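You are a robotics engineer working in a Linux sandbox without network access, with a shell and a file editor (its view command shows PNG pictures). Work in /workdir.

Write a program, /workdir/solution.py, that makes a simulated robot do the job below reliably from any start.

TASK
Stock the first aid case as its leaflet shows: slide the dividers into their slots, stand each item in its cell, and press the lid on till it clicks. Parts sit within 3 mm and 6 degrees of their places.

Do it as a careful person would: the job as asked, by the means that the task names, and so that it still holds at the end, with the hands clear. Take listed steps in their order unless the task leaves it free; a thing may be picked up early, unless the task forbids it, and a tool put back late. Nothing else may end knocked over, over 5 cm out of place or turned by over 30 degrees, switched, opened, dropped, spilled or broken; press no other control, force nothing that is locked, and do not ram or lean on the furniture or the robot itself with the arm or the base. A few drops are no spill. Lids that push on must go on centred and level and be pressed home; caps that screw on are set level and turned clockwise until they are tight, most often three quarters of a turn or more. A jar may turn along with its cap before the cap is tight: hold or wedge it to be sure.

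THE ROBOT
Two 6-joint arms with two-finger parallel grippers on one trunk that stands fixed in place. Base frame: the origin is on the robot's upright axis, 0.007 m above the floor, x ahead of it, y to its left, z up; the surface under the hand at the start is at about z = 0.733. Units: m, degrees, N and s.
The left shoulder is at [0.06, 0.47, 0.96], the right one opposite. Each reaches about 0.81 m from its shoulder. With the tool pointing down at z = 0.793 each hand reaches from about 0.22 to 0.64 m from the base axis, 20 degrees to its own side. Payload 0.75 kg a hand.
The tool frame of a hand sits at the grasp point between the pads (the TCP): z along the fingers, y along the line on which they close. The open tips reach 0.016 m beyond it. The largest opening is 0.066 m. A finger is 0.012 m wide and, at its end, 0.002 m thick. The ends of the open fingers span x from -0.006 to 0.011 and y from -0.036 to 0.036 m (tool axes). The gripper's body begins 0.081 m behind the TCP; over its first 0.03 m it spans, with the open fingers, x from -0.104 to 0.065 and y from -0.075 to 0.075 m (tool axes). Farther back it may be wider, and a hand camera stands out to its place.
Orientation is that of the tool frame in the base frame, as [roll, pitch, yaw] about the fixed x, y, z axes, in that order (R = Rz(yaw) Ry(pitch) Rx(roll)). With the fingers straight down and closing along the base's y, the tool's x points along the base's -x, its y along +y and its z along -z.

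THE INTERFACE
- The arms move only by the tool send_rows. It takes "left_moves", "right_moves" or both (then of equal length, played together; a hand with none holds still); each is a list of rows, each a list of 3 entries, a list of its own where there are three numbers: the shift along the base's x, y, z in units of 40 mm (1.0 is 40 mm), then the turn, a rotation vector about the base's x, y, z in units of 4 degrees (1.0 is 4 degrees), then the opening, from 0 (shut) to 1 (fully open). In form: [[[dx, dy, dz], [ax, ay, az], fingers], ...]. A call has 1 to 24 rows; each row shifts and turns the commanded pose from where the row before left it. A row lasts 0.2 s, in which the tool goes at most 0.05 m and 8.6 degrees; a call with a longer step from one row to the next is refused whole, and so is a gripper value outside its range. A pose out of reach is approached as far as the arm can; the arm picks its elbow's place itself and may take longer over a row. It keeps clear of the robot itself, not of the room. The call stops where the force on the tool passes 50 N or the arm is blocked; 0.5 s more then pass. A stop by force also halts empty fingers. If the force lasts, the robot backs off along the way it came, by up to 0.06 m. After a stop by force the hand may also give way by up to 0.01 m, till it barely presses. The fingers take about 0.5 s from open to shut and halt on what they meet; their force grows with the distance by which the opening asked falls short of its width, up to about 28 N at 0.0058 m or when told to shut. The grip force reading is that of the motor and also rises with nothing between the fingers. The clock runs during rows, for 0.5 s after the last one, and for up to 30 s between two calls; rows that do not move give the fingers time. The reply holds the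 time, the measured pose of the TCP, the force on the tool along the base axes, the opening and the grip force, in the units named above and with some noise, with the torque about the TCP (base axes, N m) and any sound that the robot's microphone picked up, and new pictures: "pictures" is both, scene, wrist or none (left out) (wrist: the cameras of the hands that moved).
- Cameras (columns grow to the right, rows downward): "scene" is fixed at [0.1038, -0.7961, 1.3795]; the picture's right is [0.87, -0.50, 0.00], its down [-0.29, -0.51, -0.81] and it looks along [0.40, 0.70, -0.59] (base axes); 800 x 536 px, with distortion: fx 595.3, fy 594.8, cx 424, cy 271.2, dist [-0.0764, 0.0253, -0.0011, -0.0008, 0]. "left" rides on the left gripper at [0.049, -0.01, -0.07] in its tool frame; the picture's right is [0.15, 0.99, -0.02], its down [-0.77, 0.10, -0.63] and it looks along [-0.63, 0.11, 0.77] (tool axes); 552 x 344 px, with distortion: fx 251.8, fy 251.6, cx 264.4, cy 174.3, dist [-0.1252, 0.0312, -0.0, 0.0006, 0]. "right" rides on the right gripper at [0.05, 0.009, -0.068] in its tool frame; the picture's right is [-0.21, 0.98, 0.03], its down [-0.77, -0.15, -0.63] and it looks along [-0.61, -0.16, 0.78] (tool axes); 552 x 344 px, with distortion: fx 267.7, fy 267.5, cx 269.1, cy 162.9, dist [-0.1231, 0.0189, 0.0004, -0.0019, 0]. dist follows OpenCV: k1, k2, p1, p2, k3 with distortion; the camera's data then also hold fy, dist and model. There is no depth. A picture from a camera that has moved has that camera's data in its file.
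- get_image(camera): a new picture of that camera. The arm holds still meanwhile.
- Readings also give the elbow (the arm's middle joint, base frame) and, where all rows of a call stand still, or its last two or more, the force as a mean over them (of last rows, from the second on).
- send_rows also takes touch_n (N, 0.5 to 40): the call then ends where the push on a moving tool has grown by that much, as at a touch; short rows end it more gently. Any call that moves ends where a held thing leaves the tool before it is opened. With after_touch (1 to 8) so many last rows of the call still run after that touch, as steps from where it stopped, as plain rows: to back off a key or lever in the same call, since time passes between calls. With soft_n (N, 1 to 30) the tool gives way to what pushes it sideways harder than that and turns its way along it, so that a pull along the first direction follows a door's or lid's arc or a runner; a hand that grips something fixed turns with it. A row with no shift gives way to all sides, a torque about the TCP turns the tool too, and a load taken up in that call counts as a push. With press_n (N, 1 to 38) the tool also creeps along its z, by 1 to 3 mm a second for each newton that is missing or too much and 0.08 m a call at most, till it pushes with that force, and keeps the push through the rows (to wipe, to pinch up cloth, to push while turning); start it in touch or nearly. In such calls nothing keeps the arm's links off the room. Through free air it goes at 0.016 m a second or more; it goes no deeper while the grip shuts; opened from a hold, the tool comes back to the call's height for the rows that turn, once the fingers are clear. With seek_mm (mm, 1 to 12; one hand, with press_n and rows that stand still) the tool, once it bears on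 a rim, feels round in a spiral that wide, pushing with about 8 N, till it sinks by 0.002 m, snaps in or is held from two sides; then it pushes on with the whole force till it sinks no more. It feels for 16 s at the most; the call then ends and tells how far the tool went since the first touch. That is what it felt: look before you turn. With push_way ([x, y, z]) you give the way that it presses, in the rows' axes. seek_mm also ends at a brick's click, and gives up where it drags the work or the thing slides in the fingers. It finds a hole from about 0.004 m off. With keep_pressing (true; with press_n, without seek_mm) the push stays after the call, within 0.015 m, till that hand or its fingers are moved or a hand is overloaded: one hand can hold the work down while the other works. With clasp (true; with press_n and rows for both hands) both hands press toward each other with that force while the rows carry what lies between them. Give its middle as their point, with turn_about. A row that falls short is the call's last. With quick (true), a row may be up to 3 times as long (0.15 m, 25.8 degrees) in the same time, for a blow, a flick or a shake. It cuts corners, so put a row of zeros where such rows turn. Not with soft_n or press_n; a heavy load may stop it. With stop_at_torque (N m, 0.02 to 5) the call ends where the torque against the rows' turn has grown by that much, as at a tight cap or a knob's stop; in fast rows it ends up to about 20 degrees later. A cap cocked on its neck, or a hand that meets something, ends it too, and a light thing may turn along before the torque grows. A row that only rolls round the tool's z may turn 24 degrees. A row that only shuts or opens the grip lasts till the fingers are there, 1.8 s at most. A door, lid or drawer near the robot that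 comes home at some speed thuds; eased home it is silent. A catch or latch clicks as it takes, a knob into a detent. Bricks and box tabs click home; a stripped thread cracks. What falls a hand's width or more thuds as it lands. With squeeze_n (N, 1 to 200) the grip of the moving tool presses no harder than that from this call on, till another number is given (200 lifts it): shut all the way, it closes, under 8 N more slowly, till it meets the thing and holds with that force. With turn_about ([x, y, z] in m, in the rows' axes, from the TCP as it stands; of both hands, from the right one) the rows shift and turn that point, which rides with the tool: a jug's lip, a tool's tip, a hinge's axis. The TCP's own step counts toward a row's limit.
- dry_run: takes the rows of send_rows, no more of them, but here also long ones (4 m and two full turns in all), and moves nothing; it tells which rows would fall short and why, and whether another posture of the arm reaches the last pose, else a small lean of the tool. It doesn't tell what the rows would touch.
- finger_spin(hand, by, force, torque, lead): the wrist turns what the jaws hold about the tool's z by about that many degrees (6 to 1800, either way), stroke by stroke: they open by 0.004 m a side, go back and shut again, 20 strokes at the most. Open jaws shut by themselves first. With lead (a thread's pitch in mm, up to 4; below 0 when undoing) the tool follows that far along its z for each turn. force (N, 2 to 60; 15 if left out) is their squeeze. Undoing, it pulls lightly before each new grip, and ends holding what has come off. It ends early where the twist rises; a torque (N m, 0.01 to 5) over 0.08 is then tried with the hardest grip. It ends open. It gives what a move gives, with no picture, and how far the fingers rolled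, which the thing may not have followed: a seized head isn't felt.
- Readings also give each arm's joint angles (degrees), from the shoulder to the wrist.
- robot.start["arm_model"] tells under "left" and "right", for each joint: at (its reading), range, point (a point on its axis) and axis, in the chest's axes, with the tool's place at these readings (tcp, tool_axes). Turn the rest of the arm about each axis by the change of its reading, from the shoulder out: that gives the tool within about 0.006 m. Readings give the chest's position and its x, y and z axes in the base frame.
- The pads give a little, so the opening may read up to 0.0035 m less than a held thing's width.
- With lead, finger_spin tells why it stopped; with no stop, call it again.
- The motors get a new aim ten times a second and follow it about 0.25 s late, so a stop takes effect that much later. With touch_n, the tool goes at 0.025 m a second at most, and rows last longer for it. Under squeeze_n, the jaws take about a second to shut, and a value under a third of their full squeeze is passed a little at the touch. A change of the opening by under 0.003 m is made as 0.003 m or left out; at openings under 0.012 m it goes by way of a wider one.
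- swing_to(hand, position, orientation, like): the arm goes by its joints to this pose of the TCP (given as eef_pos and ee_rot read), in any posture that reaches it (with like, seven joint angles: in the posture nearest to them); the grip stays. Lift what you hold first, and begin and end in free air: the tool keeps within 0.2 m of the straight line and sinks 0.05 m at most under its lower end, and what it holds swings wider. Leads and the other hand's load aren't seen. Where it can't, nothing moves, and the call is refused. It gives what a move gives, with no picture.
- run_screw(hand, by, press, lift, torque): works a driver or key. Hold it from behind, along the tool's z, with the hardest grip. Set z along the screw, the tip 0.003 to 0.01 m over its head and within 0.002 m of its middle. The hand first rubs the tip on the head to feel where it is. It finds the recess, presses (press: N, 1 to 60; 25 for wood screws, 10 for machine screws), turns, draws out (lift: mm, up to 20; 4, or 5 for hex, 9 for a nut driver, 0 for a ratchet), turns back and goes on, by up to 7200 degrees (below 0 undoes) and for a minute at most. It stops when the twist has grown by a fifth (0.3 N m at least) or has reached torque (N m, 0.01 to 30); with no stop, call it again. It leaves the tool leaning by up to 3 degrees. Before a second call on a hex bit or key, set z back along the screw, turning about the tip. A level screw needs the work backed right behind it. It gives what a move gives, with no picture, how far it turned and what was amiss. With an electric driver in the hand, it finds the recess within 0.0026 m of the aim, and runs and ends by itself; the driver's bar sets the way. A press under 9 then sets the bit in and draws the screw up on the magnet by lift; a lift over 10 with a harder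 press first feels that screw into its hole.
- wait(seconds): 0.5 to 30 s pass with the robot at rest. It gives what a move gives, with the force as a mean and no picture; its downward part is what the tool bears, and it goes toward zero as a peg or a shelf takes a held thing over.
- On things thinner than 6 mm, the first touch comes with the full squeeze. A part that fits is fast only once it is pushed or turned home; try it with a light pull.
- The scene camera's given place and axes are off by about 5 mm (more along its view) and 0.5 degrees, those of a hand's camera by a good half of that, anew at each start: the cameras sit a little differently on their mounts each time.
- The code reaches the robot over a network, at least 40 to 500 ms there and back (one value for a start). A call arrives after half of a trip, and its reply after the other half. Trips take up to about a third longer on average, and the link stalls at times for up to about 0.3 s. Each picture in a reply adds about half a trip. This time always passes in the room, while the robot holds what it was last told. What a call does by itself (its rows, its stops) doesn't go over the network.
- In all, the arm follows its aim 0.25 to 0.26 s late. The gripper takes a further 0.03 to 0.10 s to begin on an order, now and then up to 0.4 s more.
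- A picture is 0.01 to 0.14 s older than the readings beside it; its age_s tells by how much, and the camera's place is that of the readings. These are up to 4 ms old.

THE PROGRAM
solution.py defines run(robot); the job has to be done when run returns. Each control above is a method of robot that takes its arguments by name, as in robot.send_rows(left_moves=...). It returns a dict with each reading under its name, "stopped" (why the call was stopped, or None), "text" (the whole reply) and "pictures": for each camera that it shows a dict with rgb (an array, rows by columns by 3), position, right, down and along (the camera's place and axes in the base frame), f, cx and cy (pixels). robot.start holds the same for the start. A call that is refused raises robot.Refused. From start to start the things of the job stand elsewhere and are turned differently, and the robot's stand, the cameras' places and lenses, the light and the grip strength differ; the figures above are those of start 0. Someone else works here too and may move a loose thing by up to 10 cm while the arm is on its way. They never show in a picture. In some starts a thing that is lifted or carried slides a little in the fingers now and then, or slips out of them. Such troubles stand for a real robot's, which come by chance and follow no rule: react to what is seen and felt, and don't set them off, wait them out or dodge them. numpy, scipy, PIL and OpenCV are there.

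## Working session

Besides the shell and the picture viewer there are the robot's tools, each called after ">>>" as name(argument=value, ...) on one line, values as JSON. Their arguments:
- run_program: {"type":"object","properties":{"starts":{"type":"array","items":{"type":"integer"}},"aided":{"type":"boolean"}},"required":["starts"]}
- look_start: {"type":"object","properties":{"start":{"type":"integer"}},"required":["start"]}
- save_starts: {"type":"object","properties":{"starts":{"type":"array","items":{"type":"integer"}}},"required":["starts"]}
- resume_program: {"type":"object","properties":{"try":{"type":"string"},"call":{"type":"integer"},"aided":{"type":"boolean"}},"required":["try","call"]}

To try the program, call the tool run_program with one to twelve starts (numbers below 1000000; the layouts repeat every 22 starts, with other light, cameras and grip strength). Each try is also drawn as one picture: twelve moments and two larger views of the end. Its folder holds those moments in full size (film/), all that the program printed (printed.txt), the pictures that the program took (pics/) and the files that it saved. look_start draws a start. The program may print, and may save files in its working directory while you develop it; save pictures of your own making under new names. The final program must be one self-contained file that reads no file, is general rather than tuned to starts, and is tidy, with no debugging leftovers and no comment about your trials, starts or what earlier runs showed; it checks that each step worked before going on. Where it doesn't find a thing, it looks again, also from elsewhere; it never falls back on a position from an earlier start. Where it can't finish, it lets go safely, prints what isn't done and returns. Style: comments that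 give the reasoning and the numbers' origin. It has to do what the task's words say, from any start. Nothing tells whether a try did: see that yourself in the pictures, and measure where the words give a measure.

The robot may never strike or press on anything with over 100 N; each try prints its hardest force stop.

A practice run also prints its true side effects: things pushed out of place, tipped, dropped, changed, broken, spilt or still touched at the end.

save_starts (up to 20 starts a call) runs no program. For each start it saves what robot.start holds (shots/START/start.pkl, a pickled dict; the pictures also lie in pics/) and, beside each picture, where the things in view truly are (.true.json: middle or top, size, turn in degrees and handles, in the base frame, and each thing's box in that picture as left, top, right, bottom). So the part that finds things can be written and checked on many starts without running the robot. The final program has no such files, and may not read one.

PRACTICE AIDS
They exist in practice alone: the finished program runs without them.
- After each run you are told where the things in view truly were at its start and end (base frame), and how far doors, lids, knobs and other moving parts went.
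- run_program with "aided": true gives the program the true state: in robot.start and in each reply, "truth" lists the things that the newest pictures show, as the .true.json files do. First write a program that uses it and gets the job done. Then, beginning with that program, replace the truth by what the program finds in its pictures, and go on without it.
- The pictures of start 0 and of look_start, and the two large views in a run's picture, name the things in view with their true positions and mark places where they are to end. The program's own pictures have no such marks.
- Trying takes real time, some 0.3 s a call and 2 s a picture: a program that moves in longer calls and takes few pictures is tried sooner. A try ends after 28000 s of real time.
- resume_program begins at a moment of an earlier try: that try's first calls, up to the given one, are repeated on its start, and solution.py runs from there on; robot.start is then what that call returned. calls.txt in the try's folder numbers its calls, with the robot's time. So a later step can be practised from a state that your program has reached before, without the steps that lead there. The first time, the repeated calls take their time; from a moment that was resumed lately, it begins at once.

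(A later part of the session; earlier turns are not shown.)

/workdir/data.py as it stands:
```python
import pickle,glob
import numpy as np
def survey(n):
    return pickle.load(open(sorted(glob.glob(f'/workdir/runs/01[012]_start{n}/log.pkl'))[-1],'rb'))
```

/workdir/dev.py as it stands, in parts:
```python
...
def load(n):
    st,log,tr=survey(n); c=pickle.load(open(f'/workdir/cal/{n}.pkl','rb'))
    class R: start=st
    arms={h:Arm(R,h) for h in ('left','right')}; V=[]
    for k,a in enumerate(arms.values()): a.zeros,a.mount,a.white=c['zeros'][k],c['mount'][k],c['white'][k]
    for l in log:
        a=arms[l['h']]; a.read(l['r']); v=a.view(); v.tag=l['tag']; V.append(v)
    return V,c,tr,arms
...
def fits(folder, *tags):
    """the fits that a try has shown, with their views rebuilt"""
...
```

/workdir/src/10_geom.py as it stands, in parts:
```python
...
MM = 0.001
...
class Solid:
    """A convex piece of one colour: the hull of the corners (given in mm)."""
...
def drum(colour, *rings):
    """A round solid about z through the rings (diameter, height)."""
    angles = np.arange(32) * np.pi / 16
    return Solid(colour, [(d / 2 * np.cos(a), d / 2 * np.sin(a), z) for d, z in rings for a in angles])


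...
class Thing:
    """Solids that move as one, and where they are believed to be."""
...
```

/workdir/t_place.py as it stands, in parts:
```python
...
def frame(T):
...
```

>>> run_program(starts=[200,201,202,203,204,205,206,207,208,209])

```text
start 200: the program ran to its end; ended at 1190 s after 510 calls; force stops 0; side effects: none; picture: runs/050_start200/film.png
truly, at the start (base frame, m): first aid case middle [0.566, 0.146, 0.768], turned -77.0 degrees; case divider middle [0.454, -0.133, 0.776], turned 89.0 degrees; case divider middle [0.454, -0.171, 0.776], turned 95.0 degrees; case divider middle [0.488, -0.215, 0.776], turned 114.0 degrees; case divider middle [0.516, -0.286, 0.776], turned 108.0 degrees; case divider middle [0.518, -0.094, 0.776], turned -72.0 degrees; case divider middle [0.531, -0.153, 0.776], turned 90.0 degrees; case divider middle [0.553, -0.203, 0.776], turned 112.0 degrees; case divider middle [0.574, -0.303, 0.776], turned 122.0 degrees; eye wash bottle middle [0.41, 0.567, 0.787], turned 116.0 degrees; burn gel jar middle [0.33, 0.521, 0.781], turned 116.0 degrees; bandage strip box middle [0.518, 0.387, 0.786], turned -88.0 degrees; gauze pad box middle [0.475, 0.563, 0.782], turned -104.0 degrees; elastic bandage middle [0.41, 0.472, 0.78]; exam glove box middle [0.509, 0.474, 0.784], turned -51.0 degrees; iodine bottle middle [0.347, 0.458, 0.788], turned 177.0 degrees
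truly, at the end (base frame, m): first aid case middle [0.408, 0.08, 0.768], turned -70.0 degrees; case divider middle [0.424, 0.138, 0.778], turned 110.0 degrees; case divider middle [0.458, 0.045, 0.778], turned 110.0 degrees; case divider middle [0.401, -0.003, 0.778], turned 110.0 degrees; case divider middle [0.367, 0.091, 0.778], turned 110.0 degrees; case divider middle [0.476, -0.003, 0.778], turned -70.0 degrees; case divider middle [0.442, 0.091, 0.778], turned 110.0 degrees; case divider middle [0.35, 0.138, 0.778], turned 110.0 degrees; case divider middle [0.376, 0.068, 0.778], turned 110.0 degrees; eye wash bottle middle [0.34, 0.162, 0.79], turned 58.0 degrees; burn gel jar middle [0.358, 0.114, 0.784], turned 48.0 degrees; bandage strip box middle [0.37, 0.08, 0.789], turned -70.0 degrees; gauze pad box middle [0.388, 0.033, 0.785], turned 110.0 degrees; elastic bandage middle [0.411, -0.027, 0.783]; exam glove box middle [0.411, 0.174, 0.787], turned -70.0 degrees; iodine bottle middle [0.433, 0.114, 0.791], turned -178.0 degrees
The case is stocked and its lid has clicked home.

start 201: the program ran to its end; ended at 1201 s after 465 calls; force stops 0; side effects: none; picture: runs/050_start201/film.png
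truly, at the start (base frame, m): first aid case middle [0.529, -0.023, 0.752], turned -96.0 degrees; case divider middle [0.317, -0.186, 0.76], turned -114.0 degrees; case divider middle [0.324, -0.261, 0.76], turned 84.0 degrees; case divider middle [0.288, -0.316, 0.76], turned 72.0 degrees; case divider middle [0.288, -0.412, 0.76], turned 90.0 degrees; case divider middle [0.385, -0.241, 0.76], turned 64.0 degrees; case divider middle [0.362, -0.296, 0.76], turned 86.0 degrees; case divider middle [0.356, -0.323, 0.76], turned 82.0 degrees; case divider middle [0.349, -0.429, 0.76], turned 84.0 degrees; eye wash bottle middle [0.484, 0.331, 0.772], turned 137.0 degrees; burn gel jar middle [0.498, 0.217, 0.766], turned 123.0 degrees; bandage strip box middle [0.452, 0.187, 0.771], turned -98.0 degrees; gauze pad box middle [0.586, 0.348, 0.767], turned -8.0 degrees; elastic bandage middle [0.419, 0.376, 0.765]; exam glove box middle [0.58, 0.273, 0.769], turned -51.0 degrees; iodine bottle middle [0.52, 0.397, 0.773], turned 93.0 degrees
truly, at the end (base frame, m): first aid case middle [0.353, 0.024, 0.752], turned 83.0 degrees; case divider middle [0.319, 0.029, 0.762], turned 83.0 degrees; case divider middle [0.379, -0.055, 0.762], turned -97.0 degrees; case divider middle [0.325, 0.078, 0.762], turned -97.0 degrees; case divider middle [0.33, 0.128, 0.762], turned 83.0 degrees; case divider middle [0.385, -0.005, 0.762], turned -97.0 degrees; case divider middle [0.388, 0.02, 0.762], turned -97.0 degrees; case divider middle [0.397, 0.094, 0.762], turned -97.0 degrees; case divider middle [0.312, -0.021, 0.762], turned -97.0 degrees; eye wash bottle middle [0.376, -0.08, 0.774], turned 41.0 degrees; burn gel jar middle [0.383, -0.03, 0.768], turned 162.0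 degrees; bandage strip box middle [0.387, 0.009, 0.773], turned -97.0 degrees; gauze pad box middle [0.393, 0.058, 0.769], turned -97.0 degrees; elastic bandage middle [0.399, 0.121, 0.767]; exam glove box middle [0.308, -0.057, 0.771], turned -97.0 degrees; iodine bottle middle [0.315, 0.003, 0.775], turned 26.0 degrees
The case is stocked and its lid has clicked home.

start 202: the program ran to its end; ended at 1019 s after 448 calls; force stops 0; side effects: none; picture: runs/050_start202/film.png
truly, at the start (base frame, m): first aid case middle [0.492, 0.048, 0.764], turned -75.0 degrees; case divider middle [0.397, -0.181, 0.772], turned 87.0 degrees; case divider middle [0.369, -0.236, 0.772], turned -96.0 degrees; case divider middle [0.37, -0.272, 0.772], turned 71.0 degrees; case divider middle [0.363, -0.333, 0.772], turned 96.0 degrees; case divider middle [0.457, -0.173, 0.772], turned 80.0 degrees; case divider middle [0.452, -0.217, 0.772], turned 74.0 degrees; case divider middle [0.426, -0.272, 0.772], turned 68.0 degrees; case divider middle [0.417, -0.386, 0.772], turned 76.0 degrees; eye wash bottle middle [0.466, 0.287, 0.784], turned 102.0 degrees; burn gel jar middle [0.35, 0.239, 0.778], turned 106.0 degrees; bandage strip box middle [0.543, 0.254, 0.783], turned 86.0 degrees; gauze pad box middle [0.54, 0.354, 0.779], turned -75.0 degrees; elastic bandage middle [0.438, 0.432, 0.777]; exam glove box middle [0.52, 0.436, 0.781], turned 155.0 degrees; iodine bottle middle [0.469, 0.366, 0.785], turned 89.0 degrees
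truly, at the end (base frame, m): first aid case middle [0.437, 0.017, 0.764], turned -41.0 degrees; case divider middle [0.423, 0.077, 0.774], turned 139.0 degrees; case divider middle [0.471, -0.059, 0.774], turned -41.0 degrees; case divider middle [0.415, -0.009, 0.774], turned 139.0 degrees; case divider middle [0.358, 0.04, 0.774], turned 139.0 degrees; case divider middle [0.46, 0.044, 0.774], turned 139.0 degrees; case divider middle [0.498, 0.01, 0.774], turned 139.0 degrees; case divider middle [0.395, 0.007, 0.774], turned 139.0 degrees; case divider middle [0.536, -0.023, 0.774], turned 139.0 degrees; eye wash bottle middle [0.339, 0.056, 0.786], turned 61.0 degrees; burn gel jar middle [0.376, 0.022, 0.78], turned 93.0 degrees; bandage strip box middle [0.404, -0.002, 0.785], turned 139.0 degrees; gauze pad box middle [0.443, -0.035, 0.781], turned -41.0 degrees; elastic bandage middle [0.491, -0.075, 0.779]; exam glove box middle [0.395, 0.101, 0.783], turned 139.0 degrees; iodine bottle middle [0.441, 0.059, 0.787], turned 62.0 degrees
The case is stocked and its lid has clicked home.

start 203: the program ran to its end; ended at 1301 s after 526 calls; force stops 0; side effects: none; picture: runs/050_start203/film.png
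truly, at the start (base frame, m): first aid case middle [0.589, -0.019, 0.76], turned -103.0 degrees; case divider middle [0.376, -0.16, 0.768], turned 73.0 degrees; case divider middle [0.361, -0.253, 0.768], turned 67.0 degrees; case divider middle [0.327, -0.321, 0.768], turned 62.0 degrees; case divider middle [0.311, -0.34, 0.768], turned 66.0 degrees; case divider middle [0.454, -0.193, 0.768], turned 63.0 degrees; case divider middle [0.408, -0.237, 0.768], turned 87.0 degrees; case divider middle [0.417, -0.303, 0.768], turned 78.0 degrees; case divider middle [0.375, -0.369, 0.768], turned 80.0 degrees; eye wash bottle middle [0.527, 0.411, 0.78], turned 34.0 degrees; bandage strip box middle [0.57, 0.213, 0.779], turned 81.0 degrees; gauze pad box middle [0.662, 0.381, 0.775], turned 77.0 degrees; elastic bandage middle [0.488, 0.25, 0.773]; exam glove box middle [0.663, 0.299, 0.777], turned -18.0 degrees; iodine bottle middle [0.594, 0.437, 0.781], turned -174.0 degrees; cotton ball jar middle [0.571, 0.259, 0.774], turned 126.0 degrees
truly, at the end (base frame, m): first aid case middle [0.42, 0.044, 0.76], turned 77.0 degrees; case divider middle [0.448, 0.012, 0.77], turned -103.0 degrees; case divider middle [0.409, 0.149, 0.77], turned 77.0 degrees; case divider middle [0.471, 0.108, 0.77], turned -103.0 degrees; case divider middle [0.454, 0.036, 0.77], turned 77.0 degrees; case divider middle [0.386, 0.052, 0.77], turned -103.0 degrees; case divider middle [0.398, 0.1, 0.77], turned -103.0 degrees; case divider middle [0.375, 0.003, 0.77], turned -103.0 degrees; case divider middle [0.436, -0.037, 0.77], turned -103.0 degrees; eye wash bottle middle [0.431, -0.062, 0.782], turned 51.0 degrees; burn gel jar middle [0.444, -0.014, 0.776], turned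 -152.0 degrees; bandage strip box middle [0.453, 0.025, 0.781], turned 76.0 degrees; gauze pad box middle [0.462, 0.071, 0.777], turned 76.0 degrees; elastic bandage middle [0.479, 0.134, 0.775]; exam glove box middle [0.366, -0.034, 0.779], turned -103.0 degrees; iodine bottle middle [0.381, 0.027, 0.783], turned 95.0 degrees
The case is stocked and its lid has clicked home.

start 204: the program ran to its end; ended at 1066 s after 456 calls; force stops 0; side effects: none; picture: runs/050_start204/film.png
truly, at the start (base frame, m): first aid case middle [0.481, 0.113, 0.76], turned -85.0 degrees; case divider middle [0.287, -0.081, 0.768], turned 71.0 degrees; case divider middle [0.282, -0.163, 0.768], turned 89.0 degrees; case divider middle [0.281, -0.243, 0.768], turned 98.0 degrees; case divider middle [0.28, -0.291, 0.768], turned 89.0 degrees; case divider middle [0.343, -0.122, 0.768], turned 88.0 degrees; case divider middle [0.327, -0.149, 0.768], turned 83.0 degrees; case divider middle [0.354, -0.242, 0.768], turned 91.0 degrees; case divider middle [0.345, -0.279, 0.768], turned 98.0 degrees; eye wash bottle middle [0.311, 0.333, 0.78], turned 130.0 degrees; burn gel jar middle [0.402, 0.531, 0.774], turned 97.0 degrees; bandage strip box middle [0.416, 0.316, 0.779], turned 78.0 degrees; gauze pad box middle [0.478, 0.524, 0.775], turned -95.0 degrees; elastic bandage middle [0.328, 0.416, 0.774]; exam glove box middle [0.478, 0.402, 0.777], turned -177.0 degrees; iodine bottle middle [0.337, 0.528, 0.781], turned -128.0 degrees
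truly, at the end (base frame, m): first aid case middle [0.362, 0.036, 0.76], turned -1.0 degrees; case divider middle [0.313, 0.072, 0.77], turned -1.0 degrees; case divider middle [0.437, 0.0, 0.77], turned 179.0 degrees; case divider middle [0.463, 0.07, 0.77], turned -1.0 degrees; case divider middle [0.413, 0.07, 0.77], turned -1.0 degrees; case divider middle [0.337, 0.001, 0.77], turned 179.0 degrees; case divider middle [0.362, 0.001, 0.77], turned 179.0 degrees; case divider middle [0.363, 0.071, 0.77], turned 179.0 degrees; case divider middle [0.287, 0.002, 0.77], turned 179.0 degrees; eye wash bottle middle [0.262, 0.002, 0.782], turned 127.0 degrees; burn gel jar middle [0.312, 0.0, 0.776], turned 62.0 degrees; bandage strip box middle [0.349, 0.001, 0.781], turned 179.0 degrees; gauze pad box middle [0.399, 0.001, 0.777], turned 179.0 degrees; elastic bandage middle [0.462, -0.002, 0.775]; exam glove box middle [0.275, 0.072, 0.779], turned 179.0 degrees; iodine bottle middle [0.338, 0.071, 0.783], turned -158.0 degrees
The case is stocked and its lid has clicked home.

start 205: the program ran to its end; ended at 1179 s after 470 calls; force stops 0; side effects: none; picture: runs/050_start205/film.png
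truly, at the start (base frame, m): first aid case middle [0.487, 0.11, 0.757], turned -78.0 degrees; case divider middle [0.34, -0.137, 0.765], turned 98.0 degrees; case divider middle [0.349, -0.2, 0.765], turned 98.0 degrees; case divider middle [0.366, -0.248, 0.765], turned 110.0 degrees; case divider middle [0.363, -0.35, 0.765], turned 80.0 degrees; case divider middle [0.412, -0.116, 0.765], turned 92.0 degrees; case divider middle [0.419, -0.173, 0.765], turned -90.0 degrees; case divider middle [0.422, -0.263, 0.765], turned 95.0 degrees; case divider middle [0.442, -0.302, 0.765], turned -87.0 degrees; eye wash bottle middle [0.294, 0.307, 0.777], turned 8.0 degrees; burn gel jar middle [0.276, 0.503, 0.771], turned 50.0 degrees; bandage strip box middle [0.48, 0.311, 0.776], turned 105.0 degrees; gauze pad box middle [0.461, 0.381, 0.772], turned -157.0 degrees; elastic bandage middle [0.303, 0.398, 0.77]; exam glove box middle [0.45, 0.499, 0.774], turned 61.0 degrees; iodine bottle middle [0.357, 0.515, 0.778], turned -106.0 degrees
truly, at the end (base frame, m): first aid case middle [0.374, 0.033, 0.757], turned 4.0 degrees; case divider middle [0.422, 0.071, 0.767], turned -176.0 degrees; case divider middle [0.472, 0.075, 0.767], turned -176.0 degrees; case divider middle [0.452, 0.004, 0.767], turned -176.0 degrees; case divider middle [0.302, -0.007, 0.767], turned -176.0 degrees; case divider middle [0.322, 0.064, 0.767], turned -176.0 degrees; case divider middle [0.372, 0.069, 0.767], turned 4.0 degrees; case divider middle [0.377, -0.002, 0.767], turned -176.0 degrees; case divider middle [0.352, -0.003, 0.767], turned 4.0 degrees; eye wash bottle middle [0.277, -0.009, 0.779], turned -66.0 degrees; burn gel jar middle [0.327, -0.006, 0.773],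 turned -141.0 degrees; bandage strip box middle [0.363, -0.004, 0.778], turned -176.0 degrees; gauze pad box middle [0.414, 0.001, 0.774], turned -176.0 degrees; elastic bandage middle [0.476, 0.007, 0.772]; exam glove box middle [0.285, 0.062, 0.776], turned 4.0 degrees; iodine bottle middle [0.348, 0.066, 0.78], turned -132.0 degrees
Trying again, as the eye wash bottle has slipped from the fingers.
The case is stocked and its lid has clicked home.

start 206: the program ran to its end; ended at 1309 s after 499 calls; force stops 0; side effects: none; picture: runs/050_start206/film.png
truly, at the start (base frame, m): first aid case middle [0.535, -0.004, 0.76], turned -99.0 degrees; case divider middle [0.342, -0.148, 0.767], turned 73.0 degrees; case divider middle [0.31, -0.232, 0.767], turned 87.0 degrees; case divider middle [0.297, -0.268, 0.767], turned 71.0 degrees; case divider middle [0.279, -0.34, 0.767], turned 73.0 degrees; case divider middle [0.401, -0.178, 0.767], turned 73.0 degrees; case divider middle [0.377, -0.211, 0.767], turned 91.0 degrees; case divider middle [0.376, -0.291, 0.767], turned 78.0 degrees; case divider middle [0.345, -0.37, 0.767], turned 71.0 degrees; eye wash bottle middle [0.495, 0.322, 0.779], turned -68.0 degrees; burn gel jar middle [0.572, 0.334, 0.773], turned -15.0 degrees; bandage strip box middle [0.522, 0.228, 0.778], turned 82.0 degrees; gauze pad box middle [0.638, 0.297, 0.774], turned 174.0 degrees; elastic bandage middle [0.505, 0.412, 0.773]; exam glove box middle [0.649, 0.386, 0.776], turned 89.0 degrees; iodine bottle middle [0.556, 0.275, 0.78], turned -50.0 degrees
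truly, at the end (base frame, m): first aid case middle [0.391, 0.05, 0.76], turned 68.0 degrees; case divider middle [0.359, 0.063, 0.769], turned -112.0 degrees; case divider middle [0.424, 0.037, 0.769], turned -112.0 degrees; case divider middle [0.452, 0.107, 0.769], turned -112.0 degrees; case divider middle [0.415, 0.014, 0.769], turned -112.0 degrees; case divider middle [0.378, 0.11, 0.769], turned -112.0 degrees; case divider middle [0.395, -0.032, 0.769], turned -112.0 degrees; case divider middle [0.34, 0.017, 0.769], turned -112.0 degrees; case divider middle [0.397, 0.156, 0.769], turned 68.0 degrees; eye wash bottle middle [0.387, -0.056, 0.781], turned -105.0 degrees; burn gel jar middle [0.405, -0.01, 0.775], turned -99.0 degrees; bandage strip box middle [0.421, 0.026, 0.78], turned 68.0 degrees; gauze pad box middle [0.439, 0.073, 0.776], turned 68.0 degrees; elastic bandage middle [0.463, 0.13, 0.774]; exam glove box middle [0.326, -0.018, 0.778], turned -112.0 degrees; iodine bottle middle [0.35, 0.04, 0.782], turned 167.0 degrees
Trying again, as the exam glove box is not where it was.
Trying again, as the alcohol wipe box has shifted in its cell.
The case is stocked and its lid has clicked home.

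start 207: the program ran to its end; ended at 1467 s after 437 calls; force stops 0; side effects: none; picture: runs/050_start207/film.png
truly, at the start (base frame, m): first aid case middle [0.557, -0.07, 0.765], turned -104.0 degrees; case divider middle [0.405, -0.236, 0.772], turned 75.0 degrees; case divider middle [0.348, -0.321, 0.772], turned 70.0 degrees; case divider middle [0.341, -0.349, 0.772], turned 68.0 degrees; case divider middle [0.303, -0.414, 0.772], turned 61.0 degrees; case divider middle [0.456, -0.293, 0.772], turned 72.0 degrees; case divider middle [0.402, -0.336, 0.772], turned 44.0 degrees; case divider middle [0.404, -0.379, 0.772], turned 59.0 degrees; case divider middle [0.38, -0.429, 0.772], turned 43.0 degrees; eye wash bottle middle [0.458, 0.302, 0.784], turned 55.0 degrees; burn gel jar middle [0.445, 0.247, 0.778], turned -148.0 degrees; bandage strip box middle [0.505, 0.123, 0.783], turned 70.0 degrees; gauze pad box middle [0.606, 0.223, 0.779], turned 157.0 degrees; elastic bandage middle [0.405, 0.17, 0.777]; exam glove box middle [0.599, 0.307, 0.781], turned 82.0 degrees; iodine bottle middle [0.485, 0.172, 0.785], turned -43.0 degrees
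truly, at the end (base frame, m): first aid case middle [0.428, 0.018, 0.765], turned -13.0 degrees; case divider middle [0.436, 0.052, 0.775], turned 167.0 degrees; case divider middle [0.421, -0.016, 0.775], turned 167.0 degrees; case divider middle [0.494, -0.033, 0.775], turned 167.0 degrees; case divider middle [0.396, -0.011, 0.775], turned 167.0 degrees; case divider middle [0.387, 0.063, 0.775], turned 167.0 degrees; case divider middle [0.533, 0.029, 0.775], turned 167.0 degrees; case divider middle [0.347, 0.0, 0.775], turned 167.0 degrees; case divider middle [0.485, 0.041, 0.775], turned 167.0 degrees; eye wash bottle middle [0.458, 0.302, 0.784], turned 55.0 degrees; burn gel jar middle [0.445, 0.247, 0.778], turned -148.0 degrees; bandage strip box middle [0.505, 0.123, 0.783], turned 70.0 degrees; gauze pad box middle [0.606, 0.223, 0.779], turned 157.0 degrees; elastic bandage middle [0.518, -0.039, 0.78]; exam glove box middle [0.35, 0.071, 0.783], turned 167.0 degrees; iodine bottle middle [0.413, 0.057, 0.787], turned 4.0 degrees
Trying again, as the alcohol wipe box is not where it was.
Trying again, as the alcohol wipe box has slipped from the fingers.
Trying again, as the alcohol wipe box is not where it was.
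Trying again, as the alcohol wipe box is not where it was.
Trying again, as no grip takes the alcohol wipe box to its place.
Trying again, as no grip takes the alcohol wipe box to its place.
Trying again, as no grip takes the alcohol wipe box to its place.
Trying again, as the alcohol wipe box is not where it was.
Trying again, as no grip takes the alcohol wipe box to its place.
Not done, as the alcohol wipe box would not go into its place. Still to be put in place: alcohol wipe box, eye wash bottle, burn gel jar, bandage strip box, gauze pad box, lid.

start 208: the program ran to its end; ended at 1153 s after 498 calls; force stops 0; side effects: none; picture: runs/050_start208/film.png
truly, at the start (base frame, m): first aid case middle [0.452, -0.003, 0.753], turned -101.0 degrees; case divider middle [0.285, -0.203, 0.76], turned 90.0 degrees; case divider middle [0.277, -0.279, 0.76], turned 84.0 degrees; case divider middle [0.274, -0.325, 0.76], turned 66.0 degrees; case divider middle [0.281, -0.389, 0.76], turned 99.0 degrees; case divider middle [0.354, -0.2, 0.76], turned 79.0 degrees; case divider middle [0.339, -0.268, 0.76], turned 91.0 degrees; case divider middle [0.342, -0.327, 0.76], turned 71.0 degrees; case divider middle [0.33, -0.414, 0.76], turned 84.0 degrees; eye wash bottle middle [0.408, 0.336, 0.772], turned 128.0 degrees; burn gel jar middle [0.317, 0.434, 0.766], turned 68.0 degrees; bandage strip box middle [0.397, 0.229, 0.771], turned 74.0 degrees; gauze pad box middle [0.491, 0.417, 0.767], turned -32.0 degrees; elastic bandage middle [0.331, 0.233, 0.765]; exam glove box middle [0.584, 0.322, 0.765], turned 78.0 degrees; iodine bottle middle [0.322, 0.358, 0.773], turned -131.0 degrees
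truly, at the end (base frame, m): first aid case middle [0.343, 0.033, 0.753], turned -82.0 degrees; case divider middle [0.377, 0.038, 0.762], turned 98.0 degrees; case divider middle [0.309, 0.028, 0.762], turned 98.0 degrees; case divider middle [0.319, -0.046, 0.762], turned 98.0 degrees; case divider middle [0.304, 0.054, 0.762], turned 98.0 degrees; case divider middle [0.37, 0.088, 0.762], turned 98.0 degrees; case divider middle [0.385, -0.011, 0.762], turned 99.0 degrees; case divider middle [0.392, -0.061, 0.762], turned 98.0 degrees; case divider middle [0.298, 0.103, 0.762], turned 98.0 degrees; eye wash bottle middle [0.294, 0.127, 0.774], turned 93.0 degrees; burn gel jar middle [0.301, 0.077, 0.768], turned 15.0 degrees; bandage strip box middle [0.306, 0.041, 0.773], turned 98.0 degrees; gauze pad box middle [0.313, -0.009, 0.769], turned -82.0 degrees; elastic bandage middle [0.321, -0.071, 0.767]; exam glove box middle [0.366, 0.125, 0.771], turned 98.0 degrees; iodine bottle middle [0.374, 0.063, 0.775], turned -137.0 degrees
The case is stocked and its lid has clicked home.

start 209: the program ran to its end; ended at 1608 s after 604 calls; force stops 0; side effects: none; picture: runs/050_start209/film.png
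truly, at the start (base frame, m): first aid case middle [0.499, 0.023, 0.761], turned -94.0 degrees; case divider middle [0.305, -0.15, 0.768], turned 66.0 degrees; case divider middle [0.304, -0.202, 0.768], turned 86.0 degrees; case divider middle [0.268, -0.311, 0.768], turned 98.0 degrees; case divider middle [0.271, -0.351, 0.768], turned 81.0 degrees; case divider middle [0.353, -0.183, 0.768], turned 89.0 degrees; case divider middle [0.34, -0.251, 0.768], turned 97.0 degrees; case divider middle [0.349, -0.299, 0.768], turned 81.0 degrees; case divider middle [0.339, -0.345, 0.768], turned 89.0 degrees; eye wash bottle middle [0.492, 0.35, 0.781], turned -111.0 degrees; burn gel jar middle [0.421, 0.432, 0.775], turned -96.0 degrees; bandage strip box middle [0.543, 0.236, 0.78], turned 75.0 degrees; gauze pad box middle [0.554, 0.318, 0.776], turned 169.0 degrees; elastic bandage middle [0.393, 0.263, 0.774]; exam glove box middle [0.559, 0.394, 0.778], turned -88.0 degrees; iodine bottle middle [0.481, 0.411, 0.782], turned -114.0 degrees
truly, at the end (base frame, m): first aid case middle [0.352, 0.038, 0.761], turned 81.0 degrees; case divider middle [0.326, 0.094, 0.77], turned -99.0 degrees; case divider middle [0.317, 0.044, 0.77], turned -99.0 degrees; case divider middle [0.334, 0.143, 0.77], turned 81.0 degrees; case divider middle [0.374, -0.041, 0.77], turned -99.0 degrees; case divider middle [0.309, -0.005, 0.77], turned -99.0 degrees; case divider middle [0.399, 0.106, 0.77], turned -99.0 degrees; eye wash bottle middle [0.37, -0.066, 0.782], turned -146.0 degrees; burn gel jar middle [0.379, -0.016, 0.776], turned -148.0 degrees; bandage strip box middle [0.386, 0.021, 0.781], turned 80.0 degrees; gauze pad box middle [0.394, 0.071, 0.777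], turned 81.0 degrees; elastic bandage middle [0.408, 0.132, 0.768]; exam glove box middle [0.304, -0.042, 0.779], turned -99.0 degrees; iodine bottle middle [0.314, 0.019, 0.783], turned -152.0 degrees; cotton ball jar middle [0.322, 0.069, 0.776], turned 73.0 degrees; cold spray can middle [0.329, 0.119, 0.784], turned 28.0 degrees
Trying again, as the elastic bandage has shifted in its cell.
Trying again, as the elastic bandage has shifted in its cell.
Trying again, as the elastic bandage has slipped from the fingers.
Trying again, as the gauze pad box has shifted in its cell.
Trying again, as the elastic bandage has shifted in its cell.
Trying again, as the fingers missed the elastic bandage.
Trying again, as the elastic bandage is not where it was.
Trying again, as the elastic bandage has slipped from the fingers.
Trying again, as the elastic bandage is not where it was.
Not done, as the elastic bandage would not go into its place. Still to be put in place: elastic bandage, lid.
```

```bash
cd /workdir; ls runs/050_start207 runs/050_start207/film; ls runs/050_start207/pics | wc -l; ls runs/050_start207/pics | tail -4; sed -n '345,352p' runs/050_start207/calls.txt | cut -c1-220; ls runs/050_start209/pics | wc -l
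```

```text
runs/050_start207:
calls.txt
film
film.png
pics
printed.txt
solution.py

runs/050_start207/film:
00_0s.png
01_60s.png
02_117s.png
03_185s.png
04_260s.png
05_359s.png
06_448s.png
07_619s.png
08_848s.png
09_1045s.png
10_1258s.png
11_1467s.png
378
490_left.json
490_left.png
491_left.json
491_left.png
345 895.4 s send_rows
346 896.4 s send_rows
347 898.4 s send_rows
348 903.7 s send_rows
349 908.0 s send_rows
350 909.6 s send_rows
351 911.4 s send_rows
352 913.2 s send_rows
486
```

View /workdir/runs/050_start207/film.png

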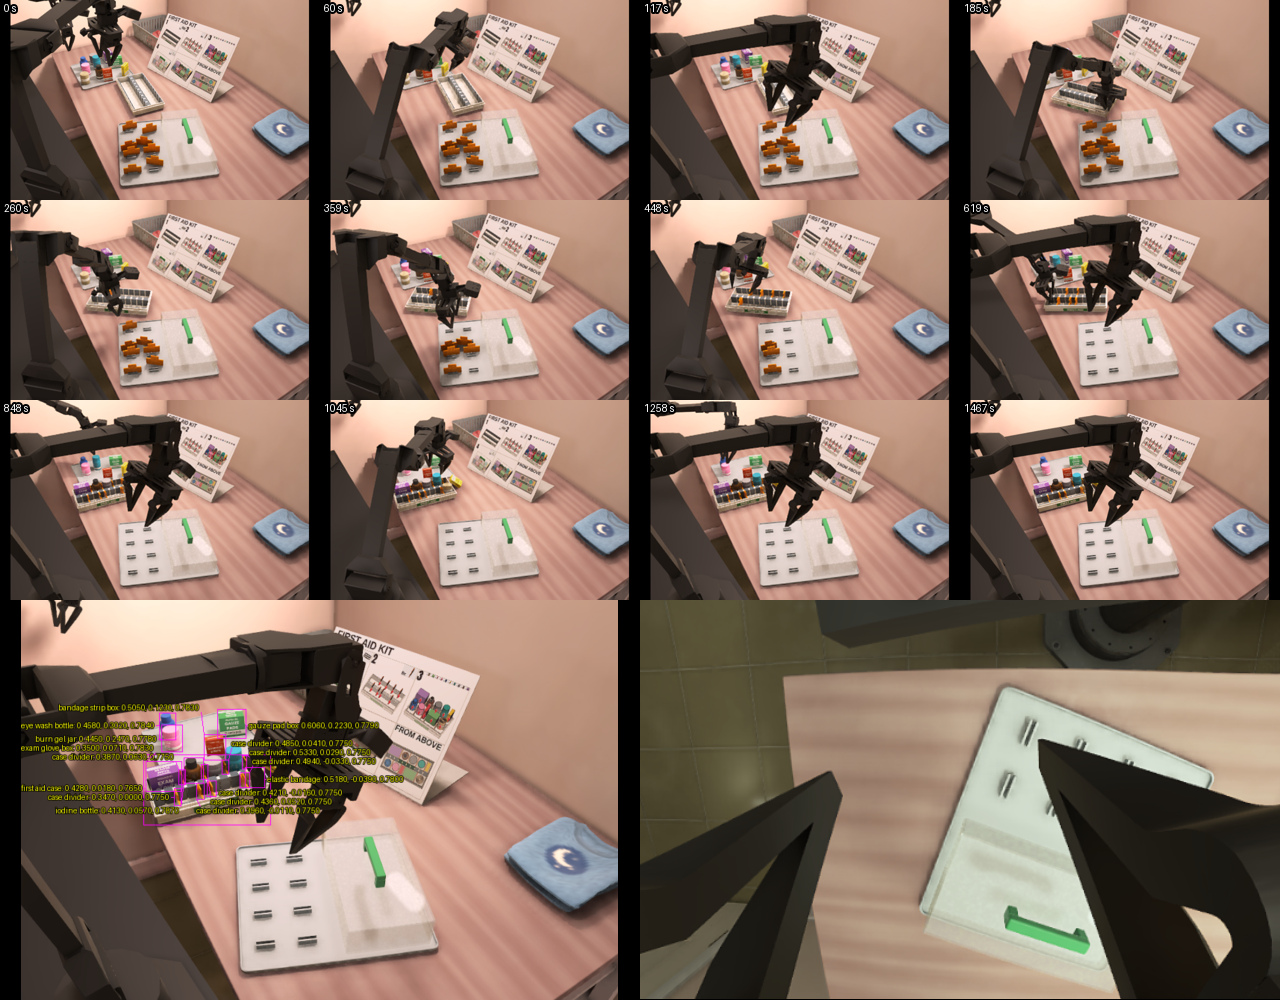

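```bash
cd /workdir && ls runs/050_start207/pics/*.png | tail -58 | xargs -n1 basename | tr '\n' ' ' | sed 's/.png//g'; cat runs/050_start207/pics/490_left.json | tr -d ' \n' | cut -c1-400; cat mont.py
```

```text
388_left 395_left 396_left 400_left 405_left 406_left 407_left 410_left 412_left 413_left 414_left 415_left 417_left 423_left 424_left 429_left 434_left 435_left 436_left 439_right 442_right 443_right 445_right 448_left 449_left 450_left 451_left 452_left 454_left 455_left 456_left 457_left 458_left 461_right 462_right 463_right 465_left 466_left 467_left 468_left 470_left 471_left 472_left 473_left 474_left 477_right 478_right 479_right 481_left 482_left 483_left 484_left 486_left 487_left 488_left 489_left 490_left 491_left {"position":[0.4979,0.238,0.9944],"right":[0.7819,0.5684,-0.2561],"down":[0.6053,-0.5937,0.5302],"along":[0.1492,-0.5696,-0.8083],"f":255.0,"cx":266.6,"cy":170.8,"fy":254.2,"dist":[-0.0826,0.0272,-0.0018,-0.0009,0],"model":"radial","age_s":0.042}
import cv2,numpy as np,sys,os
def mont(files,out,cols=3,scale=1.0,label=True):
    ims=[]
    for f in files:
        im=cv2.imread(f) if isinstance(f,str) else f
        im=cv2.resize(im,None,fx=scale,fy=scale,interpolation=cv2.INTER_CUBIC if scale>1 else cv2.INTER_AREA)
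        if ims and im.shape!=ims[0].shape: im=cv2.resize(im,ims[0].shape[1::-1])
        if label and isinstance(f,str): cv2.putText(im,os.path.basename(f)[:-4],(4,14),0,.5,(0,255,255),1)
        ims.append(im)
    while len(ims)%cols: ims.append(np.zeros_like(ims[0]))
    cv2.imwrite(out,np.vstack([np.hstack(ims[k:k+cols]) for k in range(0,len(ims),cols)]))
if __name__=='__main__':
    mont(sys.argv[4:],sys.argv[1],int(sys.argv[2]),float(sys.argv[3]))
```

```bash
cd /workdir/runs/050_start207/pics && python3 /workdir/mont.py /tmp/m.png 5 0.58 $(ls *.png | tail -52 | head -25)
```

```text
(no output)
```

View /tmp/m.png

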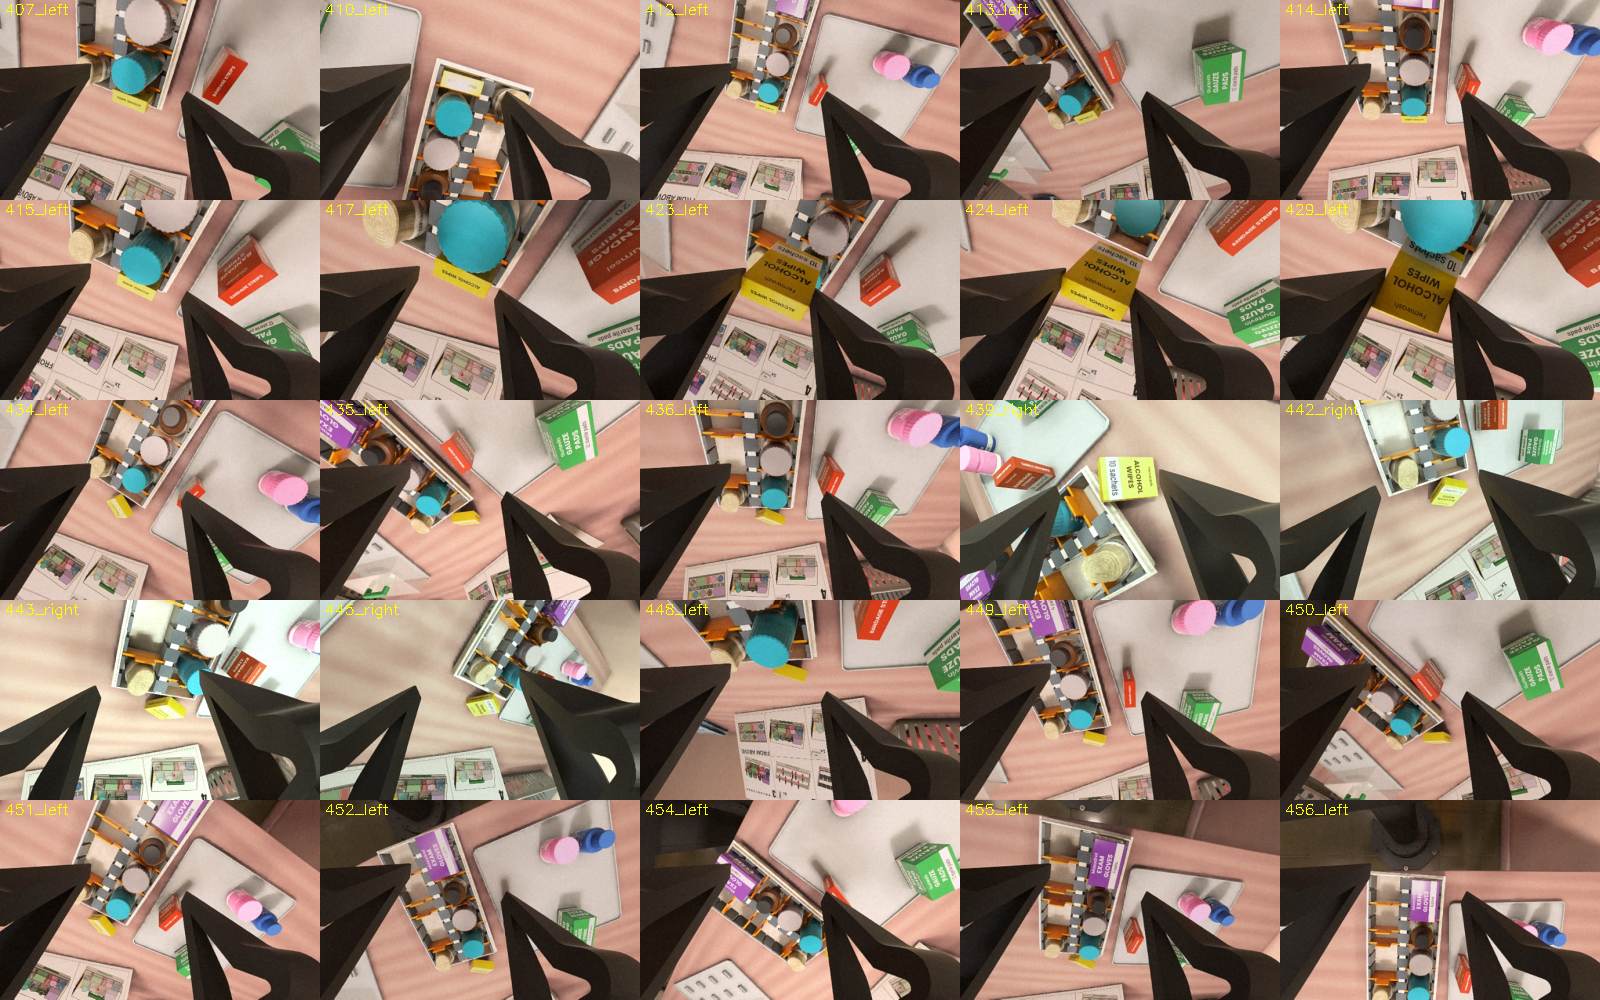

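```bash
cd /workdir/runs/050_start209/pics && ls *.png | tail -85 | tr '\n' ' ' | sed 's/.png//g; s/_left//g'; python3 /workdir/mont.py /tmp/m.png 6 0.48 $(ls *.png | tail -84 | awk 'NR%2==1')
```

```text
444 446 451 452 456 460 461 462 465 470 471 475 480 481 482 483 484 485 488 493 494 498 503 504 505 506 507 509 511 524 525 526 528 530 536 537 542 550 551 552 553 555 560 561 565 574 575 576 577 579 584 585 589 597 599 600 601 602 603 604 606 611 612 616 620 621 622 623 624 625 628 635 636 637 639 641 644 645 646 648 650 659 660 661 662 
```

View /tmp/m.png

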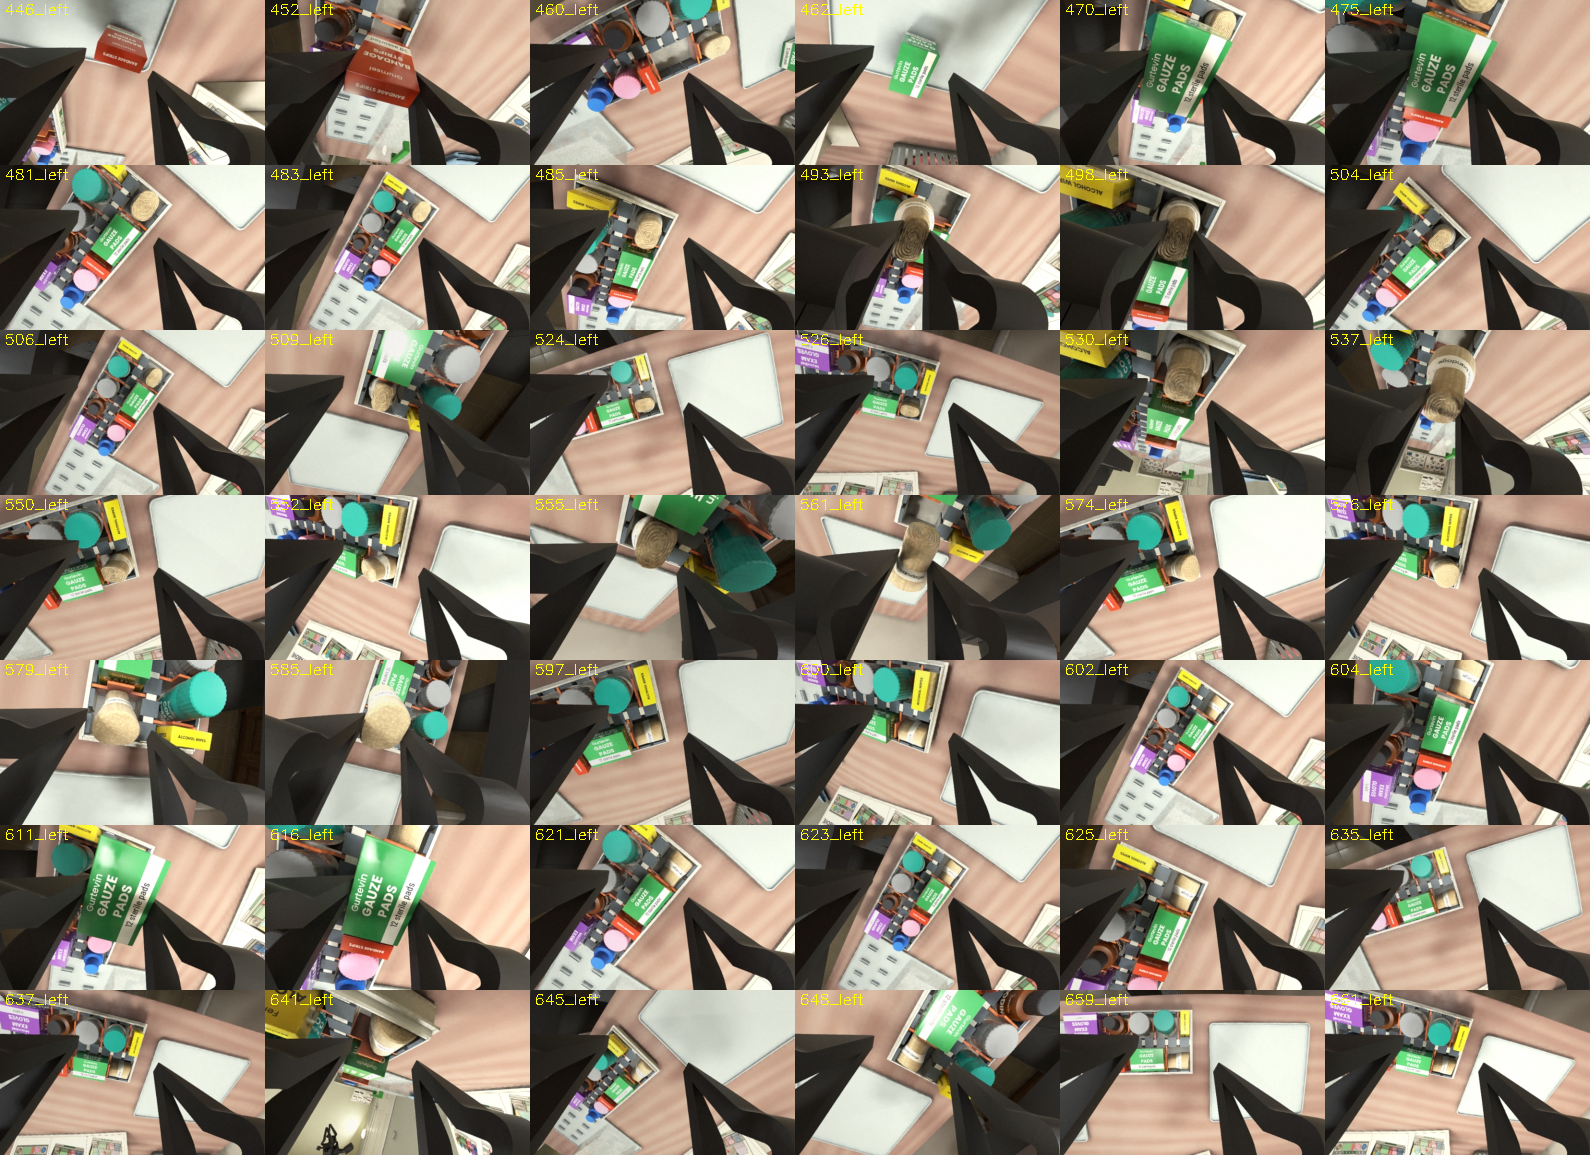

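```bash
cd /workdir
cat > t_oval.py <<'EOF'
from dev import *
import glob, t_place
def oval(w, L, foot='hidden', z0=42):
    ends = drum('beige', (w, z0), (w, 54)).corners / MM; d = (L - w) / 2
    top = np.r_[ends - (d, 0, 0), ends + (d, 0, 0)]
    f = np.r_[top[top[:, 2] < z0 + 1], drum('beige', (41.6, 0), (41.6, 10)).corners / MM]
    return Thing('elastic bandage', [Solid('beige', top), Solid(foot, f)])
def cases():
    for d in sorted(glob.glob('runs/04[5-9]*')):
        folder = d.split('/')[-1]
        for f in pickle.load(open(d + '/fits.pkl', 'rb')):
            if f['tag'] == 'after' and f['name'] == 'elastic bandage':
                F = t_place.frame(f['truth']); t = [t for t in f['truth'] if t['name'][:3] == 'ela']
                if F and t:
                    e = (np.array(t[0]['centre'][:2]) @ [1000, 1000j] - F[0]) / F[1]
                    yield dict(f, true=np.array([e.real, e.imag]), size=t[0].get('size'), truth=None, folder=folder)
if __name__ == '__main__':
    C = list(cases()); pickle.dump(C, open('oval.pkl', 'wb')); print(len(C), [sum(len(c['views']) == k for c in C) for k in (1, 2, 3)])
    print([c['size'] for c in C[::12]])
EOF
python3 t_oval.py 2>&1 | tail -3; sed -n 1,12p dev.py; python3 - <<'EOF'
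import pickle
start,R=pickle.load(open('/workdir/runs/049_start178/replies.pkl','rb'))
print([t for t in start['truth'] if t['name'][:3]=='ela'], [t for t in R[-1][2]['truth'] if t['name'][:3] in('ela','iod')])
EOF
```

```text
152 [84, 52, 16]
[None, None, None, None, None, None, None, None, None, None, None, None, None]
import glob,time,pickle,sys
for _f in sorted(glob.glob('/workdir/src/*.py')): exec(compile(open(_f).read(),_f,'exec'))
from data import survey
from mont import mont
np.set_printoptions(precision=2,suppress=True,linewidth=200)
def draw(view,things,others=(),scale=1,col=(0,0,255)):
    im=cv2.resize(view.raw[...,::-1].copy(),None,fx=scale,fy=scale,interpolation=cv2.INTER_CUBIC)
    for t in things:
        o=Outline(view,t,[x for x in list(things)+list(others) if x is not t])
        if o.count:
            for u in o.pixels: cv2.circle(im,tuple(np.round((u+.5)*scale-.5).astype(int).tolist()),int(scale>2),col,-1)
    return im
[{'name': 'elastic bandage', 'centre': [0.41, 0.472, 0.78], 'corners': [[0.388, 0.473, 0.764], [0.425, 0.454, 0.764], [0.433, 0.471, 0.764], [0.396, 0.489, 0.764]], 'top_z': 0.808}] [{'name': 'elastic bandage', 'centre': [0.559, 0.037, 0.783], 'corners': [[0.538, 0.028, 0.767], [0.551, 0.015, 0.756], [0.579, 0.046, 0.767], [0.566, 0.058, 0.756]], 'top_z': 0.81}, {'name': 'iodine bottle', 'centre': [0.419, 0.077, 0.791], 'size': [0.039, 0.039, 0.07], 'yaw': -123.0, 'tilt': 0, 'foot_top_z': [0.756, 0.826]}]
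```

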